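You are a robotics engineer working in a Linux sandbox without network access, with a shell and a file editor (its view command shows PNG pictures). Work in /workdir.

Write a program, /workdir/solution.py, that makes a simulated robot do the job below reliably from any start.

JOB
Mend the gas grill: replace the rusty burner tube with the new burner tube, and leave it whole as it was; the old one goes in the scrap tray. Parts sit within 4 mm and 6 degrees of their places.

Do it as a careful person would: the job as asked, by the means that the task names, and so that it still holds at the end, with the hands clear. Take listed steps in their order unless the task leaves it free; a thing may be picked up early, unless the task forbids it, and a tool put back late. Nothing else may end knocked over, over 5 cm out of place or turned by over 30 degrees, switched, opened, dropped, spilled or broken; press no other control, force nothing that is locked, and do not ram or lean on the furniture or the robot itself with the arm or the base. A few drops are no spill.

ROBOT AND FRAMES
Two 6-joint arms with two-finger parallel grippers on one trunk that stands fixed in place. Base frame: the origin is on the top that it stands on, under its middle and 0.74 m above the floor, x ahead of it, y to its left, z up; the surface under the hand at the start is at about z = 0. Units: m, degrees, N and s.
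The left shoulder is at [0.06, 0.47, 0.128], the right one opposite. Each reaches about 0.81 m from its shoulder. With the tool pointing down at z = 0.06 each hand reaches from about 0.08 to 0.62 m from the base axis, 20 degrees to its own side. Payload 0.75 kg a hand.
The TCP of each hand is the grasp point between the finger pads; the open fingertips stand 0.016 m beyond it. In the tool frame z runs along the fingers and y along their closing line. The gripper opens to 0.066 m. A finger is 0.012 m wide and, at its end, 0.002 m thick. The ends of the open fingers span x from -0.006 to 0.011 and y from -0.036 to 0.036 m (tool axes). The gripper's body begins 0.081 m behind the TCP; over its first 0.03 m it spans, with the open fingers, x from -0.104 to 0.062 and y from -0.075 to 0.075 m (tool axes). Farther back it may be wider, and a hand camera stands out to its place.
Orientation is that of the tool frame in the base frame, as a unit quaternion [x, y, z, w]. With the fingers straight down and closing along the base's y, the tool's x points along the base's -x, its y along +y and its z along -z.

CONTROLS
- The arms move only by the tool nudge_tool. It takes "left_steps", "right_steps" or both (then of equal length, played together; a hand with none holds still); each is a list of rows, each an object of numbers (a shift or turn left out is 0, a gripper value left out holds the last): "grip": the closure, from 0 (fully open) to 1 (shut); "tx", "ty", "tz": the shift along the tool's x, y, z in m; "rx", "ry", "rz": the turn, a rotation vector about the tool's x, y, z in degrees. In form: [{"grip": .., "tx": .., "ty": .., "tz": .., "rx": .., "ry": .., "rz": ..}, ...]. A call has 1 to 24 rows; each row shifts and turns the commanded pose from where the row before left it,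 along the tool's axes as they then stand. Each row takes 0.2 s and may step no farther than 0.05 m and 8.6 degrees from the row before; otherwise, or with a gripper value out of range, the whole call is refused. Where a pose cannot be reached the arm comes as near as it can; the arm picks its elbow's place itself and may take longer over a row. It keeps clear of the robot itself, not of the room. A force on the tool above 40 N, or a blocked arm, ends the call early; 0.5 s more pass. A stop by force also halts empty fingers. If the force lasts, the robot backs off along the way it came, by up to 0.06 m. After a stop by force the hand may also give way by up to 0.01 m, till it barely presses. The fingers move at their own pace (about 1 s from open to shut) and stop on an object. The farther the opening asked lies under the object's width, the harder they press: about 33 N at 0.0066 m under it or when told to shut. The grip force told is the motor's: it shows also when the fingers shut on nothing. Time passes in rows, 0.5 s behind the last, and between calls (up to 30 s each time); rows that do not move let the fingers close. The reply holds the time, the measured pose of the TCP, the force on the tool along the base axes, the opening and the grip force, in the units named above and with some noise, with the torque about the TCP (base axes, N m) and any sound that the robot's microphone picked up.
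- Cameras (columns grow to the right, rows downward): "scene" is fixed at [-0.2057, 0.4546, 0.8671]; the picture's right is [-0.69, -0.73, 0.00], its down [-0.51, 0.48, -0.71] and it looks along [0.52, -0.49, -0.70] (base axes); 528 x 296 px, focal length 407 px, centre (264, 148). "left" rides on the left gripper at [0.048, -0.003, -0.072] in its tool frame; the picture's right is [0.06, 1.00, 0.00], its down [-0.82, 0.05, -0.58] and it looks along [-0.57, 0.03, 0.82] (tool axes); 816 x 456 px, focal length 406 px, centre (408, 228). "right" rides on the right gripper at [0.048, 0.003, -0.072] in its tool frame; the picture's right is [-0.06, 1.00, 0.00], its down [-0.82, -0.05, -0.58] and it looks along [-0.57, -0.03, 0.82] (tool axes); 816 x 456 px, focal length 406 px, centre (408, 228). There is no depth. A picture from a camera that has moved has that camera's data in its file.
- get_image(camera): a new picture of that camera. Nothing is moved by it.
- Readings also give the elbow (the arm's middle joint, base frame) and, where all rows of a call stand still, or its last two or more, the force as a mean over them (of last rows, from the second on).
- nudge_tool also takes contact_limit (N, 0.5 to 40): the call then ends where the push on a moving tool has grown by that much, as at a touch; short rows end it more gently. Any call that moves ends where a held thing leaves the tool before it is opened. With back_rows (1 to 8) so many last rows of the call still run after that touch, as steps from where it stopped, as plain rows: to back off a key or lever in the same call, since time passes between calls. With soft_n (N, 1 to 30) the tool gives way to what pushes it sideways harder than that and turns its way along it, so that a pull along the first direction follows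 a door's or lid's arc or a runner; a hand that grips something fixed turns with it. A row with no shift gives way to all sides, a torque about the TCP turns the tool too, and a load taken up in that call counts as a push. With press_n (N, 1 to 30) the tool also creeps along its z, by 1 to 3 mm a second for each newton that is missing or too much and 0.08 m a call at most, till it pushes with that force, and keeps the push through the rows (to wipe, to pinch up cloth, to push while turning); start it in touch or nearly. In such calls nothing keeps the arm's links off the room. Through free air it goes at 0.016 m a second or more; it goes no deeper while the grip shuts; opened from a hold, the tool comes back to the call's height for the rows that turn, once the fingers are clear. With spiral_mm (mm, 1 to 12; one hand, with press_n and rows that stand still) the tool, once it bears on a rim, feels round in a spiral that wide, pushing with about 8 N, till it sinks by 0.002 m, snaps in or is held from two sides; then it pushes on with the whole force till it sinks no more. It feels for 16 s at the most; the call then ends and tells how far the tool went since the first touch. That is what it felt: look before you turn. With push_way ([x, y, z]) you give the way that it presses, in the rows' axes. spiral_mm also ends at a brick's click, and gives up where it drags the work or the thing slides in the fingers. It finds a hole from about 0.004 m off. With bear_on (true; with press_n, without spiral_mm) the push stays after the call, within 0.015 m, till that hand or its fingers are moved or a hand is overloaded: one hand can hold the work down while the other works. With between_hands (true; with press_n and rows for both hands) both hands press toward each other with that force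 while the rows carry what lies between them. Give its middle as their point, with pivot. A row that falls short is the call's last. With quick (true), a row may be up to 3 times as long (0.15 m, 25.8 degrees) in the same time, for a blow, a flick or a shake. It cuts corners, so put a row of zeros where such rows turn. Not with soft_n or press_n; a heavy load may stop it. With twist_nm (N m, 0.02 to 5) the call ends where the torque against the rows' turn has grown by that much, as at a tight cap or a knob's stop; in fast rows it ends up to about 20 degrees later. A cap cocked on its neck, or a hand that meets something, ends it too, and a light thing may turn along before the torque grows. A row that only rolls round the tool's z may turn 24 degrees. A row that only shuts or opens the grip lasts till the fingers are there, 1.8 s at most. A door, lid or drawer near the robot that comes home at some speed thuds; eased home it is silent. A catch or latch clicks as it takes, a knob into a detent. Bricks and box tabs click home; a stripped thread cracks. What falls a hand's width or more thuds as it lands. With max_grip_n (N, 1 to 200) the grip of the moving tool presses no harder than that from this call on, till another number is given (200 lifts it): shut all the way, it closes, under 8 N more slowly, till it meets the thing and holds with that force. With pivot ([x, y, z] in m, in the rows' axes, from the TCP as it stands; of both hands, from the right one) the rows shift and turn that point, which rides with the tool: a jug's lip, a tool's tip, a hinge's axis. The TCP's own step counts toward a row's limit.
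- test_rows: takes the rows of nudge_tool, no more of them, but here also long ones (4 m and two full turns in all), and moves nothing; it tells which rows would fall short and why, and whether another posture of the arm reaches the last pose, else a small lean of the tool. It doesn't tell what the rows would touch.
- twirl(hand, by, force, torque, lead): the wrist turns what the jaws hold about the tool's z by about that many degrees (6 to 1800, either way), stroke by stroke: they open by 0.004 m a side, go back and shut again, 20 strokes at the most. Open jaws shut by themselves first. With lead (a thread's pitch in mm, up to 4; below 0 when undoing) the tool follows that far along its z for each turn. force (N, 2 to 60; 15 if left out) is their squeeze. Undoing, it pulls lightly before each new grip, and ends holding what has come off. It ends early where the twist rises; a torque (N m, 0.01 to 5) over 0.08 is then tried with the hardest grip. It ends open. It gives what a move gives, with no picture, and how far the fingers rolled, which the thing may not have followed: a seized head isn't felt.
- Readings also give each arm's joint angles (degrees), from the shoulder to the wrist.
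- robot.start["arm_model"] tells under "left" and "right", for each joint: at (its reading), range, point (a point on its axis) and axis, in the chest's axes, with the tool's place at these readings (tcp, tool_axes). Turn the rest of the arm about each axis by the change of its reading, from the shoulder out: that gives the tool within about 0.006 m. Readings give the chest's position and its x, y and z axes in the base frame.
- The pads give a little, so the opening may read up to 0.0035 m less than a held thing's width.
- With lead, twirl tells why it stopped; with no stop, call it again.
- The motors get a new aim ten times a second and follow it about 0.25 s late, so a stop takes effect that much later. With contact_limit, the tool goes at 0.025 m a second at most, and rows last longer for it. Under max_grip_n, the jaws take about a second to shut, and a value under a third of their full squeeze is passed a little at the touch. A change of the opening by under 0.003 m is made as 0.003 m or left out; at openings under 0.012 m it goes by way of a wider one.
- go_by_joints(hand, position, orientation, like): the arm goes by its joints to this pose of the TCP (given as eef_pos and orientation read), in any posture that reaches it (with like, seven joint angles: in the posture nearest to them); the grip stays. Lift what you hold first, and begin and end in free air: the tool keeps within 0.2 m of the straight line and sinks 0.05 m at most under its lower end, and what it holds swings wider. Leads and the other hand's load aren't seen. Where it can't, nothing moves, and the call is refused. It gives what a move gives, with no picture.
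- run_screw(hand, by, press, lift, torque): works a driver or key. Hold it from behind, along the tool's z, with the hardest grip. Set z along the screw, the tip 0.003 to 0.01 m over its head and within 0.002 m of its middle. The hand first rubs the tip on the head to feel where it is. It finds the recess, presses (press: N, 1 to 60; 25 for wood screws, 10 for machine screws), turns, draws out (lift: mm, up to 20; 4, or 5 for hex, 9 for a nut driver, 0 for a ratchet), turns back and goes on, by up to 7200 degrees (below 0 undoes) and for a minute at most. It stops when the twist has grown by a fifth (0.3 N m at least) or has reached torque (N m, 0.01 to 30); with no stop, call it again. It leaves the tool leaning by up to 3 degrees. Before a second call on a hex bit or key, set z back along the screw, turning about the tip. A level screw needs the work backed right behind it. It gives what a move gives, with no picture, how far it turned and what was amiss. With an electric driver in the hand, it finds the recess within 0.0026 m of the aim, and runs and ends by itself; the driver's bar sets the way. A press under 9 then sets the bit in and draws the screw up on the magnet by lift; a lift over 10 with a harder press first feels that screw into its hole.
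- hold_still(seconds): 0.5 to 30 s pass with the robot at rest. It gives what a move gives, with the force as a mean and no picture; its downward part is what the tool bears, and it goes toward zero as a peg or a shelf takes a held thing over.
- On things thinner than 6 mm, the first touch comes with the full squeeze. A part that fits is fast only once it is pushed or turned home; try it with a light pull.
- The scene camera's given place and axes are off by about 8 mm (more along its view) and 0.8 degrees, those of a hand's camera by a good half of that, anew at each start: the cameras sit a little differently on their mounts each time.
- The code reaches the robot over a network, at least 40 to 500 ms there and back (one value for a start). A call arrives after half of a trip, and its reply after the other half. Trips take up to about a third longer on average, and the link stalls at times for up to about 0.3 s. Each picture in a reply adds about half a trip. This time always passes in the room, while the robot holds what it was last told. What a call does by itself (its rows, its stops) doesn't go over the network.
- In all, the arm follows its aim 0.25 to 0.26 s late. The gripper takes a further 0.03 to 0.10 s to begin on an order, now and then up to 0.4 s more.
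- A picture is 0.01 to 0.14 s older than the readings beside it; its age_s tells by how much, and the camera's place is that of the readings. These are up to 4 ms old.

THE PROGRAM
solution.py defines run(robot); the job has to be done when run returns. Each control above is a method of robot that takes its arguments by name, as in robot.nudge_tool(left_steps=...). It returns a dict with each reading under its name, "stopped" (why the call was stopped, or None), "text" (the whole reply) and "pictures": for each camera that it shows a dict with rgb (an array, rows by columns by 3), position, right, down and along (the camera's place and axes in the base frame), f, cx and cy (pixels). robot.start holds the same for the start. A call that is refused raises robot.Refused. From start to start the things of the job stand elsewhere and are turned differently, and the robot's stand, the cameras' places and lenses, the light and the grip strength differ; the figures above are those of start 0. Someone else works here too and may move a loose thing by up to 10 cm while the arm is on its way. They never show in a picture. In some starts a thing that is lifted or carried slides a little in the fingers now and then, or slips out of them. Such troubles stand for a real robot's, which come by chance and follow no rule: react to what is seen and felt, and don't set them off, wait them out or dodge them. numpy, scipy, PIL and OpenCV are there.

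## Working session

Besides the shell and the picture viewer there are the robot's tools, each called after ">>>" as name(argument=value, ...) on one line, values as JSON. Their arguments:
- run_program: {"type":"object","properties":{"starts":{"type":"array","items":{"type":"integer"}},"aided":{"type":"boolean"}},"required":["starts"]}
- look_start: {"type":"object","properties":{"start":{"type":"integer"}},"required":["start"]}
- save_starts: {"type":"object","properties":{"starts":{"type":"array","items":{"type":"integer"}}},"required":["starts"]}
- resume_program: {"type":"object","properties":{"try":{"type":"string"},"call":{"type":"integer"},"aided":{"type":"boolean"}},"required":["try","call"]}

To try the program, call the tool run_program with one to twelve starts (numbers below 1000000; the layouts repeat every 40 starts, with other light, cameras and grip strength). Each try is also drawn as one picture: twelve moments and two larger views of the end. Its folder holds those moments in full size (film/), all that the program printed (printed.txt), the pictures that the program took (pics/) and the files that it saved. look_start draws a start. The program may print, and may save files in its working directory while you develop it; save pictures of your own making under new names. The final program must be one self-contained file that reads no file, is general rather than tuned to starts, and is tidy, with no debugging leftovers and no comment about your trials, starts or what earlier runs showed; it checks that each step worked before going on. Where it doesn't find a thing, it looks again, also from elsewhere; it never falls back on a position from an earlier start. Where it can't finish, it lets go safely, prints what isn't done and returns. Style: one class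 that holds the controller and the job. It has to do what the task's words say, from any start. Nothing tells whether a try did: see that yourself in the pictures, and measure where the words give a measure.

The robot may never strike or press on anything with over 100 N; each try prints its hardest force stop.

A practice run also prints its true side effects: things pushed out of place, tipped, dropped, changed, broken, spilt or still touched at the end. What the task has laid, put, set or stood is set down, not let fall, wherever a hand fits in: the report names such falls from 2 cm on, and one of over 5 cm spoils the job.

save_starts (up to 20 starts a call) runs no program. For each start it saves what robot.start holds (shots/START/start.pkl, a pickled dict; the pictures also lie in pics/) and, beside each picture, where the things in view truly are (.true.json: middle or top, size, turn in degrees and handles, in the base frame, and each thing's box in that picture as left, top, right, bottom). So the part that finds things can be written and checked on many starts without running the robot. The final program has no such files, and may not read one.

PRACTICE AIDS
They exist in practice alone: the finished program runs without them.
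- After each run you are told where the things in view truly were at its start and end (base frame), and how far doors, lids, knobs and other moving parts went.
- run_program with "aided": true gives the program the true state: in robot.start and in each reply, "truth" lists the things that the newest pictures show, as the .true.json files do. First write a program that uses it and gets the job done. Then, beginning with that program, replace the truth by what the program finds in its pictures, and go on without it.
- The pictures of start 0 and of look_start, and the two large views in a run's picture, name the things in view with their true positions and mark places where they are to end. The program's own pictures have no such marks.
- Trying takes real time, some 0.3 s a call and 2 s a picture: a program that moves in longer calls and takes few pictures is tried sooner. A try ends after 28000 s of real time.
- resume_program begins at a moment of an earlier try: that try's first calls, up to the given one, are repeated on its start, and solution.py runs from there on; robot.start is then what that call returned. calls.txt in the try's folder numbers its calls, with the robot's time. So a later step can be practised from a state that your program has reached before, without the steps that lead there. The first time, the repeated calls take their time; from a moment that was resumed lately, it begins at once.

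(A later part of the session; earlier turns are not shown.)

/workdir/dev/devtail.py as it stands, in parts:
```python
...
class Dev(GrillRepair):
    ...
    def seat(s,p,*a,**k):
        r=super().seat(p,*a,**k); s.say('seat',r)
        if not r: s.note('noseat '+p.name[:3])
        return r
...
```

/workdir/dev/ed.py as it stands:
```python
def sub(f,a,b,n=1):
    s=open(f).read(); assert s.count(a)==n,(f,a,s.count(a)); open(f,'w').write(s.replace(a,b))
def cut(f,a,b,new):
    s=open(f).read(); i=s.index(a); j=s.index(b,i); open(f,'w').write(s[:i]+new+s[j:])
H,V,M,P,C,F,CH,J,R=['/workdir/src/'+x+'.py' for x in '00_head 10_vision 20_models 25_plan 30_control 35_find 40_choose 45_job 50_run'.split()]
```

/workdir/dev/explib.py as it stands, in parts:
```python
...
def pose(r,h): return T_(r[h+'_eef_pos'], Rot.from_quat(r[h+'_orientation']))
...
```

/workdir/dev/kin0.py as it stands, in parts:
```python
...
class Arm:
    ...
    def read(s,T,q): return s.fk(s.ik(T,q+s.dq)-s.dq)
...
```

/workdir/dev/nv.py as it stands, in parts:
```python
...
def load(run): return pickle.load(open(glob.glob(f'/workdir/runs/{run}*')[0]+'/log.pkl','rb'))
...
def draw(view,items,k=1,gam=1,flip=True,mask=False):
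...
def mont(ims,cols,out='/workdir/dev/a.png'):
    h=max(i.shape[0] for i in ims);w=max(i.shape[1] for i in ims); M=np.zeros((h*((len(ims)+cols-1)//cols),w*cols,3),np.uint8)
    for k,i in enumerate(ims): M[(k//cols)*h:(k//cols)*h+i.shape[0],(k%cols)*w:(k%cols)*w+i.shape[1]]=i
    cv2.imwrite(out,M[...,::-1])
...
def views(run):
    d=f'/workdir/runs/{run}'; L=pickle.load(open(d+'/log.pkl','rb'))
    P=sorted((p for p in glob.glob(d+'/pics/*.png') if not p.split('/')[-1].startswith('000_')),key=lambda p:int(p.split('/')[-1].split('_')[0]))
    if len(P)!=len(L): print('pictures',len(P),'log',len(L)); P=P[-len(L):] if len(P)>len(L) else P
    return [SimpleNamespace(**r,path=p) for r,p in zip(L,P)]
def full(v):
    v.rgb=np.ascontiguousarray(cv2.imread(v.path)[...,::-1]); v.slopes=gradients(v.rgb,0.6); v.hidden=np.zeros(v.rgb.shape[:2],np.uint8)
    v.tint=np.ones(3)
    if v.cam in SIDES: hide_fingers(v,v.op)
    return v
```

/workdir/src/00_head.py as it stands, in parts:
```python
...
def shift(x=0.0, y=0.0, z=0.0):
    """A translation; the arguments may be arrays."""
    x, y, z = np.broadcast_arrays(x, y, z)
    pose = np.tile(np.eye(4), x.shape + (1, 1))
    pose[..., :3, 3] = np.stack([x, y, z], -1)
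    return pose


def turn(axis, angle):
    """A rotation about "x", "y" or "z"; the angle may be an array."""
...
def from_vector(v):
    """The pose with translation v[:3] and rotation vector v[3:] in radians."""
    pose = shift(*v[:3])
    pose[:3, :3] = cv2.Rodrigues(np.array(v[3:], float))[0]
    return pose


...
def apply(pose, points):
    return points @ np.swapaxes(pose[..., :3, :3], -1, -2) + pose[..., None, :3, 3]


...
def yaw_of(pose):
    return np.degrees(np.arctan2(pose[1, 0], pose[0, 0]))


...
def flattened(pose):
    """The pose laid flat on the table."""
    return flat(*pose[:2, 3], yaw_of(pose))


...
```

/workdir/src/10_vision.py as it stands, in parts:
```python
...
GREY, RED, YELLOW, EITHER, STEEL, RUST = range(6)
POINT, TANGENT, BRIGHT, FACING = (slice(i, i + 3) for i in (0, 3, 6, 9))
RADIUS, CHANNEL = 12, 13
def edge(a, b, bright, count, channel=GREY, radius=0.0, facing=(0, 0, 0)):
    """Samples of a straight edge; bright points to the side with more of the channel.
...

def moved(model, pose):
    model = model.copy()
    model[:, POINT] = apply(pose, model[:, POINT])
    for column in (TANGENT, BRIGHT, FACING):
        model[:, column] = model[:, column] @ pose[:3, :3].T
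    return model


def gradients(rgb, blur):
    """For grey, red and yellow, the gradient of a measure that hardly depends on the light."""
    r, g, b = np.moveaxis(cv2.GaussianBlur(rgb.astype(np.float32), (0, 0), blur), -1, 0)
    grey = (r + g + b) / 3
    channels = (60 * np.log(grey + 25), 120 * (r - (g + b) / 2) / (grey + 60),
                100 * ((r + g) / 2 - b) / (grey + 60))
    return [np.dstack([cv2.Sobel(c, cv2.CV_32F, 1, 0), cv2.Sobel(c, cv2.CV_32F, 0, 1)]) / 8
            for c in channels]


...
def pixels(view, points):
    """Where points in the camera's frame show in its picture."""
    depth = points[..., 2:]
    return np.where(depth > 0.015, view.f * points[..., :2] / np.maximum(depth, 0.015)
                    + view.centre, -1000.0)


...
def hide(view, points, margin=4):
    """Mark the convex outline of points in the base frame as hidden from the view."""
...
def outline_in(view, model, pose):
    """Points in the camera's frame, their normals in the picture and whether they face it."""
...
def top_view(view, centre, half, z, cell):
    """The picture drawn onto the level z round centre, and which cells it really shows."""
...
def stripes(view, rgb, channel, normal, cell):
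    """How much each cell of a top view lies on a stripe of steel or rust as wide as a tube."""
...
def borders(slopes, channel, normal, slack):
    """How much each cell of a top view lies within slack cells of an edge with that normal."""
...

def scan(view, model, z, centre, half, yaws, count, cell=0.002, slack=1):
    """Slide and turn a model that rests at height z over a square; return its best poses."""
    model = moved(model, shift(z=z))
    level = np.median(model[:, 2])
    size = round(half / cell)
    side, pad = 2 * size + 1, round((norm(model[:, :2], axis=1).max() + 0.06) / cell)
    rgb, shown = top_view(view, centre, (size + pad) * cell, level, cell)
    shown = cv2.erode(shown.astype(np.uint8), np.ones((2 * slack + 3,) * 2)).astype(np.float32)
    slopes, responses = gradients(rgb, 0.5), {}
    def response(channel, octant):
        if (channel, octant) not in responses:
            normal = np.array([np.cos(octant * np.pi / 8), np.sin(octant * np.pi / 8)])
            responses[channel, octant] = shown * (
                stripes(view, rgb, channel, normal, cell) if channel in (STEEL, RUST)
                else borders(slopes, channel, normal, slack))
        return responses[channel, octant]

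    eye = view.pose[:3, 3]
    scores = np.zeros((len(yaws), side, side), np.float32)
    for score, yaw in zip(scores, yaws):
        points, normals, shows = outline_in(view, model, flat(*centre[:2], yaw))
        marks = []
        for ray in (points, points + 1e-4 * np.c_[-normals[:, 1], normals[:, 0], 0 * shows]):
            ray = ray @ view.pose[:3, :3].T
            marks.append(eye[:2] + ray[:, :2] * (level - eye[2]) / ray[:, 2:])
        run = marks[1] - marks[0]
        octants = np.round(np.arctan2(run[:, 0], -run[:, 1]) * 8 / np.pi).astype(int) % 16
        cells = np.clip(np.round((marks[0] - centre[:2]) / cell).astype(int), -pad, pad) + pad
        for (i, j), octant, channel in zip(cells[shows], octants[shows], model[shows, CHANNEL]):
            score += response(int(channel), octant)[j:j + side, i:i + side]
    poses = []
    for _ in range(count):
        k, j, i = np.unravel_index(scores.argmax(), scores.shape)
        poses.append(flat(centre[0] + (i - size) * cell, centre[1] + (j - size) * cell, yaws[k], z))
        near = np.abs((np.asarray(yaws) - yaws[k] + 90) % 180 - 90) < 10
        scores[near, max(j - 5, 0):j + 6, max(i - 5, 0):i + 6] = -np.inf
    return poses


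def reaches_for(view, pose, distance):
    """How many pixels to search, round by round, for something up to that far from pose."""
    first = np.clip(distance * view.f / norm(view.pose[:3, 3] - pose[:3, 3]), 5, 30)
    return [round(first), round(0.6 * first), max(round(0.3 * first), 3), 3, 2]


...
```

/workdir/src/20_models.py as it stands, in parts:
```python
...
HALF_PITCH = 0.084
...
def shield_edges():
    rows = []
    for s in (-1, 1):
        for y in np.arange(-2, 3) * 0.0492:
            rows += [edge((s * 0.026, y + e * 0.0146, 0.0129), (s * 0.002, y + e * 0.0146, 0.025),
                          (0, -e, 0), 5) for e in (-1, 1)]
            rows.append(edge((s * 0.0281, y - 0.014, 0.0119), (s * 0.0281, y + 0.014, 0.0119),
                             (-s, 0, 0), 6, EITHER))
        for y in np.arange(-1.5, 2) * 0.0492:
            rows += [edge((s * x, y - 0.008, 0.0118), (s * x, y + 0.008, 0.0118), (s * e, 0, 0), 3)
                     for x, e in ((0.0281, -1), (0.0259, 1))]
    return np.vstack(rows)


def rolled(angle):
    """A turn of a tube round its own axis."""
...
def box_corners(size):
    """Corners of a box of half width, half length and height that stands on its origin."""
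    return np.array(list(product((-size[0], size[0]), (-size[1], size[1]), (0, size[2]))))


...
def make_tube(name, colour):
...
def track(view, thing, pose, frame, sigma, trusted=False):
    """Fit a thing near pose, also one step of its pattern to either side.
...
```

View /workdir/dev/a.png

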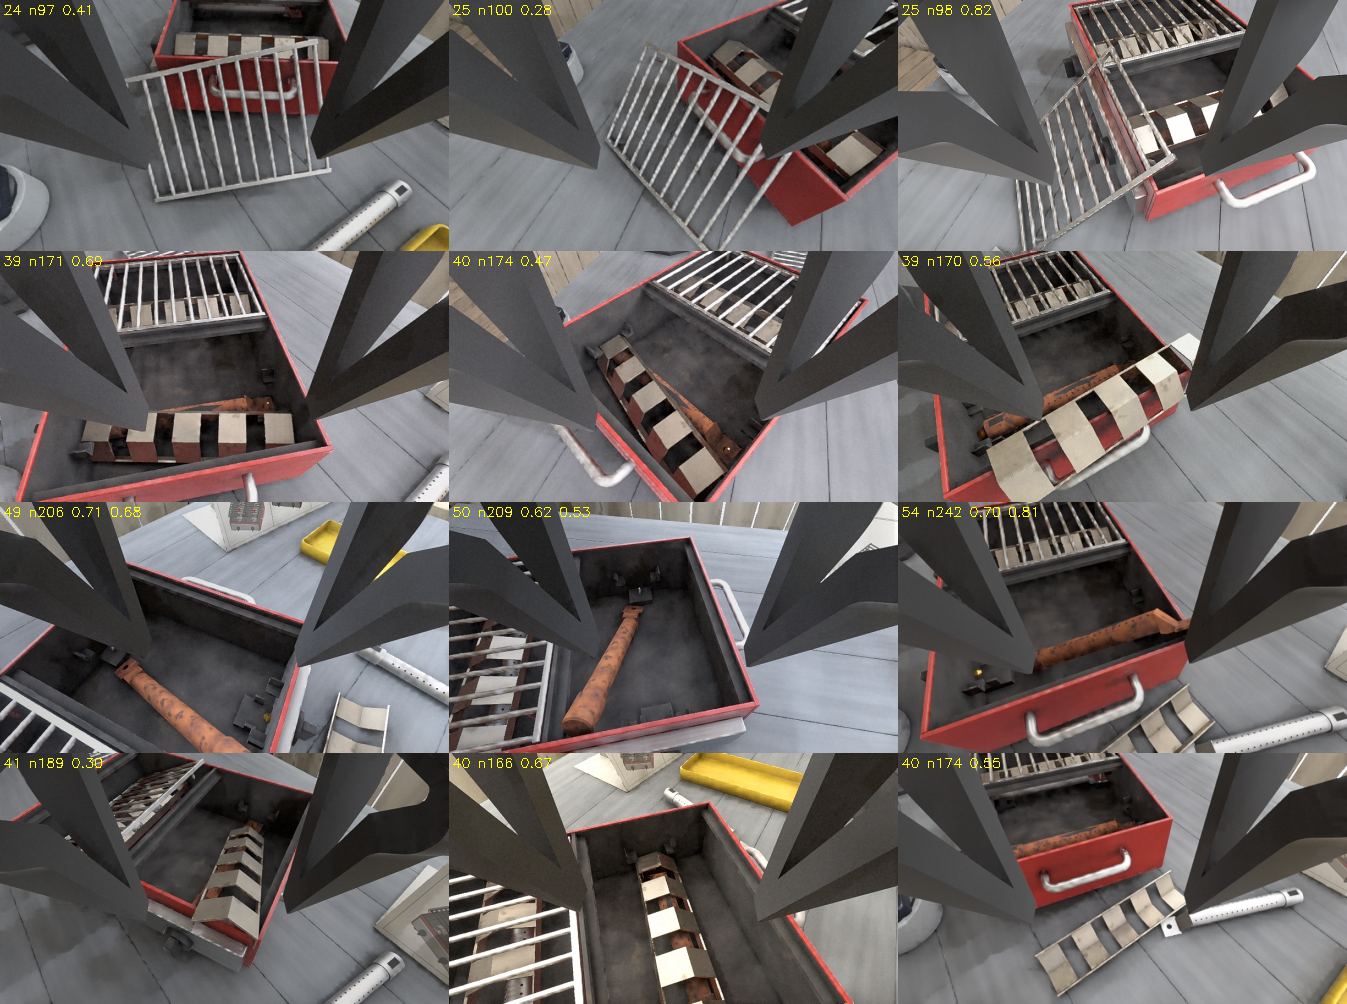

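```bash
cd /workdir; cp -r src dev/src_033; python - <<'E'
exec(open('/workdir/dev/ed.py').read())
cut(V,'def moved(model, pose):','def gradients','''def moved(model, pose):
    """The model at a pose, or at each of many poses in a row."""
    model = np.tile(model, pose.shape[:-2] + (1, 1))
    model[..., POINT] = apply(pose, model[..., POINT])
    for column in (TANGENT, BRIGHT, FACING):
        model[..., column] = model[..., column] @ np.swapaxes(pose[..., :3, :3], -1, -2)
    return model.reshape(-1, model.shape[-1])


''')
cut(V,'def scan(view, model','    eye = view.pose[:3, 3]\n','''def responses(view, rgb, shown, model, cell, slack):
    """For each channel of the model and 16 directions of a normal, how well each cell suits them."""
    shown = cv2.erode(shown.astype(np.uint8), np.ones((2 * slack + 3,) * 2)).astype(np.float32)
    slopes, maps = gradients(rgb, 0.5), np.zeros((RUST + 1, 16) + shown.shape, np.float32)
    for channel, k in product(np.unique(model[:, CHANNEL]).astype(int), range(16)):
        normal = np.array([np.cos(k * np.pi / 8), np.sin(k * np.pi / 8)])
        maps[channel, k] = shown * (stripes(view, rgb, channel, normal, cell) if channel in (STEEL, RUST)
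                                    else borders(slopes, channel, normal, slack))
    return maps


def direction(x, y):
    return np.round(np.arctan2(y, x) * 8 / np.pi).astype(int) % 16


def scan(view, model, z, centre, half, yaws, count, cell=0.002, slack=1):
    """Slide and turn a model that rests at height z over a square; return its best poses."""
    model = moved(model, shift(z=z))
    level = np.median(model[:, 2])
    size = round(half / cell)
    side, pad = 2 * size + 1, round((norm(model[:, :2], axis=1).max() + 0.06) / cell)
    maps = responses(view, *top_view(view, centre, (size + pad) * cell, level, cell), model, cell, slack)
''')
sub(V,'''        octants = np.round(np.arctan2(run[:, 0], -run[:, 1]) * 8 / np.pi).astype(int) % 16
''','''        ways = direction(-run[:, 1], run[:, 0])
''')
sub(V,'''        for (i, j), octant, channel in zip(cells[shows], octants[shows], model[shows, CHANNEL]):
            score += response(int(channel), octant)[j:j + side, i:i + side]
''','''        for (i, j), way, channel in zip(cells[shows], ways[shows], model[shows, CHANNEL]):
            score += maps[int(channel), way, j:j + side, i:i + side]
''')
E
cd dev; cat > dc.py <<'E'
from nv import *
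import re
def cases(pat='036_start*'):
    out=[]
    for d in sorted(glob.glob('/workdir/runs/'+pat)):
        run=d.split('/')[-1]; V=views(run); st=pickle.load(open(d+'/state.pkl','rb')); drop=None
        for l in open(d+'/log.txt'):
            m=re.match(r'\[(\d+) v(\d+)\] (DROP|LANDED) (grate|heat shield|rusty tube|new tube) (.*)',l)
            if not m: continue
            nums=[float(x) for x in re.findall(r'-?\d+\.?\d*',m[5])]
            p={'grate':make_grate,'heat shield':make_shield,'rusty tube':lambda:make_tube('rusty tube',RUST),'new tube':lambda:make_tube('new tube',STEEL)}[m[4]]()
            if m[3]=='DROP': drop=st['grill']@p.seat@from_vector(np.r_[np.array(nums[1:4])/1e3,np.radians(nums[4:7])])
            else:
                i=int(m[2]); c=(st['grill']@shift(0.084)@np.r_[np.array(nums[:3])/1e3,1])[:3]
                out.append(SimpleNamespace(name=f'{run[-3:]}:{i}',part=p,views=V[i-2:i+1],grill=st['grill'],drop=drop,centre=c,yaw=nums[3],tilt=nums[4],st=st))
    return out
if __name__=='__main__':
    for c in cases():
        v=(inv(c.drop)@np.r_[c.centre,1])[:3]
        print(c.name,c.part.name,(v*1e3).round(),'dyaw %.0f'%((yaw_of(c.grill)+c.yaw-yaw_of(c.drop)+90)%180-90),'tilt',c.tilt)
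E
python dc.py
```

```text
122:23 grate [  0.  -2. -19.] dyaw -0 tilt 5.0
122:38 heat shield [  61.   -0. -139.] dyaw -16 tilt 153.0
122:47 rusty tube [ -14.    8. -100.] dyaw -24 tilt 0.0
122:87 new tube [ -20.   14. -101.] dyaw -24 tilt 0.0
122:116 grate [ -1.  -1. -16.] dyaw 1 tilt 1.0
124:23 grate [  6.   1. -24.] dyaw -1 tilt 1.0
124:40 heat shield [ 10.  68. -44.] dyaw 5 tilt 24.0
126:23 grate [ -3.  -4. -36.] dyaw 0 tilt 0.0
126:38 heat shield [  8. -41. -78.] dyaw -10 tilt 38.0
128:23 grate [  5.   9. -82.] dyaw 1 tilt 46.0
131:23 grate [ -1.  -4. -14.] dyaw 1 tilt 1.0
131:38 heat shield [ 15.   2. -23.] dyaw 5 tilt 25.0
134:24 grate [  5.   3. -19.] dyaw -1 tilt 3.0
134:39 heat shield [  70.    2. -137.] dyaw -21 tilt 153.0
134:48 rusty tube [-70.   1. -83.] dyaw 11 tilt 153.0
136:23 grate [  1.   8. -13.] dyaw 0 tilt 10.0
136:39 heat shield [  1.  15. -82.] dyaw -5 tilt 17.0
139:23 grate [ -1.  -2. -23.] dyaw 0 tilt 1.0
139:38 heat shield [ -1.  10. -46.] dyaw 1 tilt 24.0
140:24 grate [ -3.   4. -26.] dyaw 1 tilt 0.0
140:39 heat shield [  28.    1. -136.] dyaw 15 tilt 160.0
140:53 rusty tube [-28.  -3. -51.] dyaw -46 tilt 51.0
142:23 grate [ 13. -59. -79.] dyaw -2 tilt 41.0
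143:23 grate [ -2.   4. -17.] dyaw -0 tilt 2.0
149:23 grate [ 75. -25. -80.] dyaw 37 tilt 39.0
149:31 heat shield [ -1.  -2. -42.] dyaw 0 tilt 19.0
```

```bash
cd /workdir; python - <<'E'
exec(open('/workdir/dev/ed.py').read())
sub(M,'''                     for x, e in ((0.0281, -1), (0.0259, 1))]
    return np.vstack(rows)
''','''                     for x, e in ((0.0281, -1), (0.0259, 1))]
        rows += [edge((s * x, -0.112, 0), (s * x, 0.112, 0), (s * e, 0, 0), 24, facing=(0, 0, -1))
                 for x, e in ((0.0281, -1), (0.0259, 1))]
    return np.vstack(rows)
''')
sub(V,'''def reaches_for(''','''def resemblance(views, model, centre, cell):
    """A function that tells for many poses near centre how well the model suits the views."""
    tables = []
    for view in views:
        zoom = norm(view.pose[:3, 3] - centre) / (cell * view.f)
        rgb, hidden = (cv2.resize(image, None, fx=zoom, fy=zoom, interpolation=cv2.INTER_AREA)
                       for image in (view.rgb, 255 * view.hidden))
        shown = np.pad(hidden[1:-1, 1:-1] == 0, 1)
        tables.append((view, zoom, responses(view, rgb, shown, model, cell, 1)))

    def score(poses):
        total, channels = 0, np.tile(model[:, CHANNEL].astype(int), len(poses))
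        for view, zoom, maps in tables:
            points, normals, shows = outline_in(view, model, poses)
            u, v = np.clip((pixels(view, points) + 0.5) * zoom, 0, np.subtract(maps.shape[:1:-1], 1)).T
            total = total + shows * maps[channels, direction(*normals.T), v.astype(int), u.astype(int)]
        return total.reshape(len(poses), -1).sum(1)

    return lambda poses: np.concatenate([score(some) for some in np.array_split(poses, 1 + len(poses) // 500)])


def scattered(poses, sigma, rng):
    """The poses, each shifted and turned at random by about sigma along and round its own axes."""
    x, y, z, pitch, roll, yaw = np.moveaxis(rng.normal(size=poses.shape[:-2] + (6,)) * sigma, -1, 0)
    return poses @ shift(x, y, z) @ turn("z", yaw) @ turn("x", pitch) @ turn("y", roll)


def climb(views, model, poses, rng):
    """Let the best of many guessed poses climb toward a good match with the views; return the winners."""
    centre = poses[:, :3, 3].mean(0)
    for count, step in ((1000, 1), (500, 0.8), (250, 0.6), (125, 0.4), (60, 0.3), (30, 0.2)):
        score = resemblance(views, model, centre, 0.001 + 0.003 * step)
        poses = poses[np.argsort(-score(poses))[:count]]
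        for _ in range(3):
            trials = scattered(poses[:, None].repeat(10, 1), step * np.array([0.006, 0.012, 0.006, 3, 8, 3]), rng)
            trials[:, 0] = poses
            poses = trials[np.arange(count), score(trials.reshape(-1, 4, 4)).reshape(count, -1).argmax(1)]
    return poses


def reaches_for(''')
E
cd dev; cat > d1.py <<'E'
from dc import *
def sparse(p,n=48):
    m=p.rough if 'tube' not in p.name else np.vstack([p.rough[::3],p.edges[38:][p.edges[38:,CHANNEL]==EITHER][::8]])
    return m[np.linspace(0,len(m)-1,min(n,len(m))).astype(int)]
def guesses(p,drop,rng,N):
    base=np.tile(flattened(drop),(N,1,1)); base[:,2,3]=rng.uniform(0.01,0.135,N)
    P=scattered(base,(0.045,0.045,0,15,0,22),rng)
    if 'tube' in p.name: P=P@turn('y',rng.uniform(0,360,N))
    else: P=P@turn('y',rng.normal(size=N)*24+(180*(rng.random(N)<0.35) if p.name!='grate' else 0))
    return P
def hide_closed(v,grill):
    hide(v,apply(grill@shift(-HALF_PITCH,0,0.12),box_corners((0.08,0.114,0.005))),0)
def solve(c,seed=0,N=60000):
    p=c.part; V=[full(v) for v in c.views]; rng=np.random.default_rng(seed)
    for v in V: hide_closed(v,c.grill)
    mid=shift(z=p.size[2]/2); m=moved(sparse(p),inv(mid))
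    P=climb(V,m,guesses(p,c.drop,rng,N),rng)@inv(mid)
    res=[]
    for T in P:
        rs=[track(v,p,T,T,(0.002,0.003,0.002,1.5,3,1.5)) for v in V]
        res.append((sum(r.merit for r in rs),rs))
    res.sort(key=lambda r:-r[0]); return V,res
if __name__=='__main__':
  ims=[]
  for c in cases():
    if sys.argv[1:] and c.name not in sys.argv[1:]: continue
    if not sys.argv[1:] and c.part.name=='grate' and c.tilt<20: continue
    t0=time.time(); V,res=solve(c); p=c.part
    errs=[norm((rs[-1].pose@shift(z=p.size[2]/2))[:3,3]-c.centre) for _,rs in res]
    tot,rs=res[0]; T=rs[-1].pose
    other=[r[0] for r,e in zip(res,errs) if e>0.016]
    print(c.name,p.name,'%.0fs'%(time.time()-t0),'err %.0f'%(errs[0]*1e3),'tilt %.0f/%.0f'%(np.degrees(np.arccos(T[2,2])),c.tilt),'tot %.0f'%tot,' '.join('%.2f/%.0f'%(r.share,r.hits) for r in rs),'n good',sum(e<0.016 for e in errs),'best bad %.0f'%max(other,default=-99),flush=True)
    ims.append(draw(V[-1],[(p.edges,T,(0,255,0))],0.45,0.85))
  mont(ims,4)
E
python d1.py
```

```text
122:38 heat shield 18s err 3 tilt 153/153 tot 289 0.64/158 0.62/172 0.68/208 n good 30 best bad -99
122:47 rusty tube 20s err 5 tilt 172/0 tot 192 0.64/109 0.76/92 0.84/124 n good 18 best bad 155
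122:87 new tube 21s err 2 tilt 1/0 tot 419 0.86/249 0.75/200 0.85/213 n good 27 best bad 144
124:40 heat shield 18s err 4 tilt 24/24 tot 330 0.92/139 0.85/176 0.89/185 n good 30 best bad -99
126:38 heat shield 19s err 3 tilt 38/38 tot 237 0.74/150 0.85/123 0.68/123 n good 27 best bad 88
128:23 grate 21s err 4 tilt 47/46 tot 780 0.86/418 0.79/394 0.88/400 n good 30 best bad -99
131:38 heat shield 19s err 2 tilt 25/25 tot 334 0.96/157 0.87/165 0.97/170 n good 30 best bad -99
134:39 heat shield 19s err 4 tilt 152/153 tot 428 0.70/195 0.91/254 0.83/230 n good 30 best bad -99
134:48 rusty tube 18s err 6 tilt 153/153 tot 271 0.90/153 0.93/107 0.96/142 n good 28 best bad 150
136:39 heat shield 18s err 2 tilt 16/17 tot 323 0.92/180 0.86/174 0.80/144 n good 30 best bad -99
139:38 heat shield 19s err 2 tilt 24/24 tot 341 0.84/164 0.86/180 0.89/180 n good 30 best bad -99
140:39 heat shield 19s err 4 tilt 155/160 tot 483 0.86/255 0.77/235 0.88/262 n good 30 best bad -99
140:53 rusty tube 21s err 4 tilt 50/51 tot 315 0.74/174 0.80/184 0.80/153 n good 18 best bad 134
142:23 grate 20s err 10 tilt 40/41 tot 641 0.78/297 0.89/388 0.84/312 n good 5 best bad 583
149:23 grate 20s err 2 tilt 39/39 tot 554 0.60/217 0.92/405 0.83/273 n good 6 best bad 529
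149:31 heat shield 17s err 2 tilt 19/19 tot 298 0.76/146 0.88/162 0.86/157 n good 30 best bad -99
```

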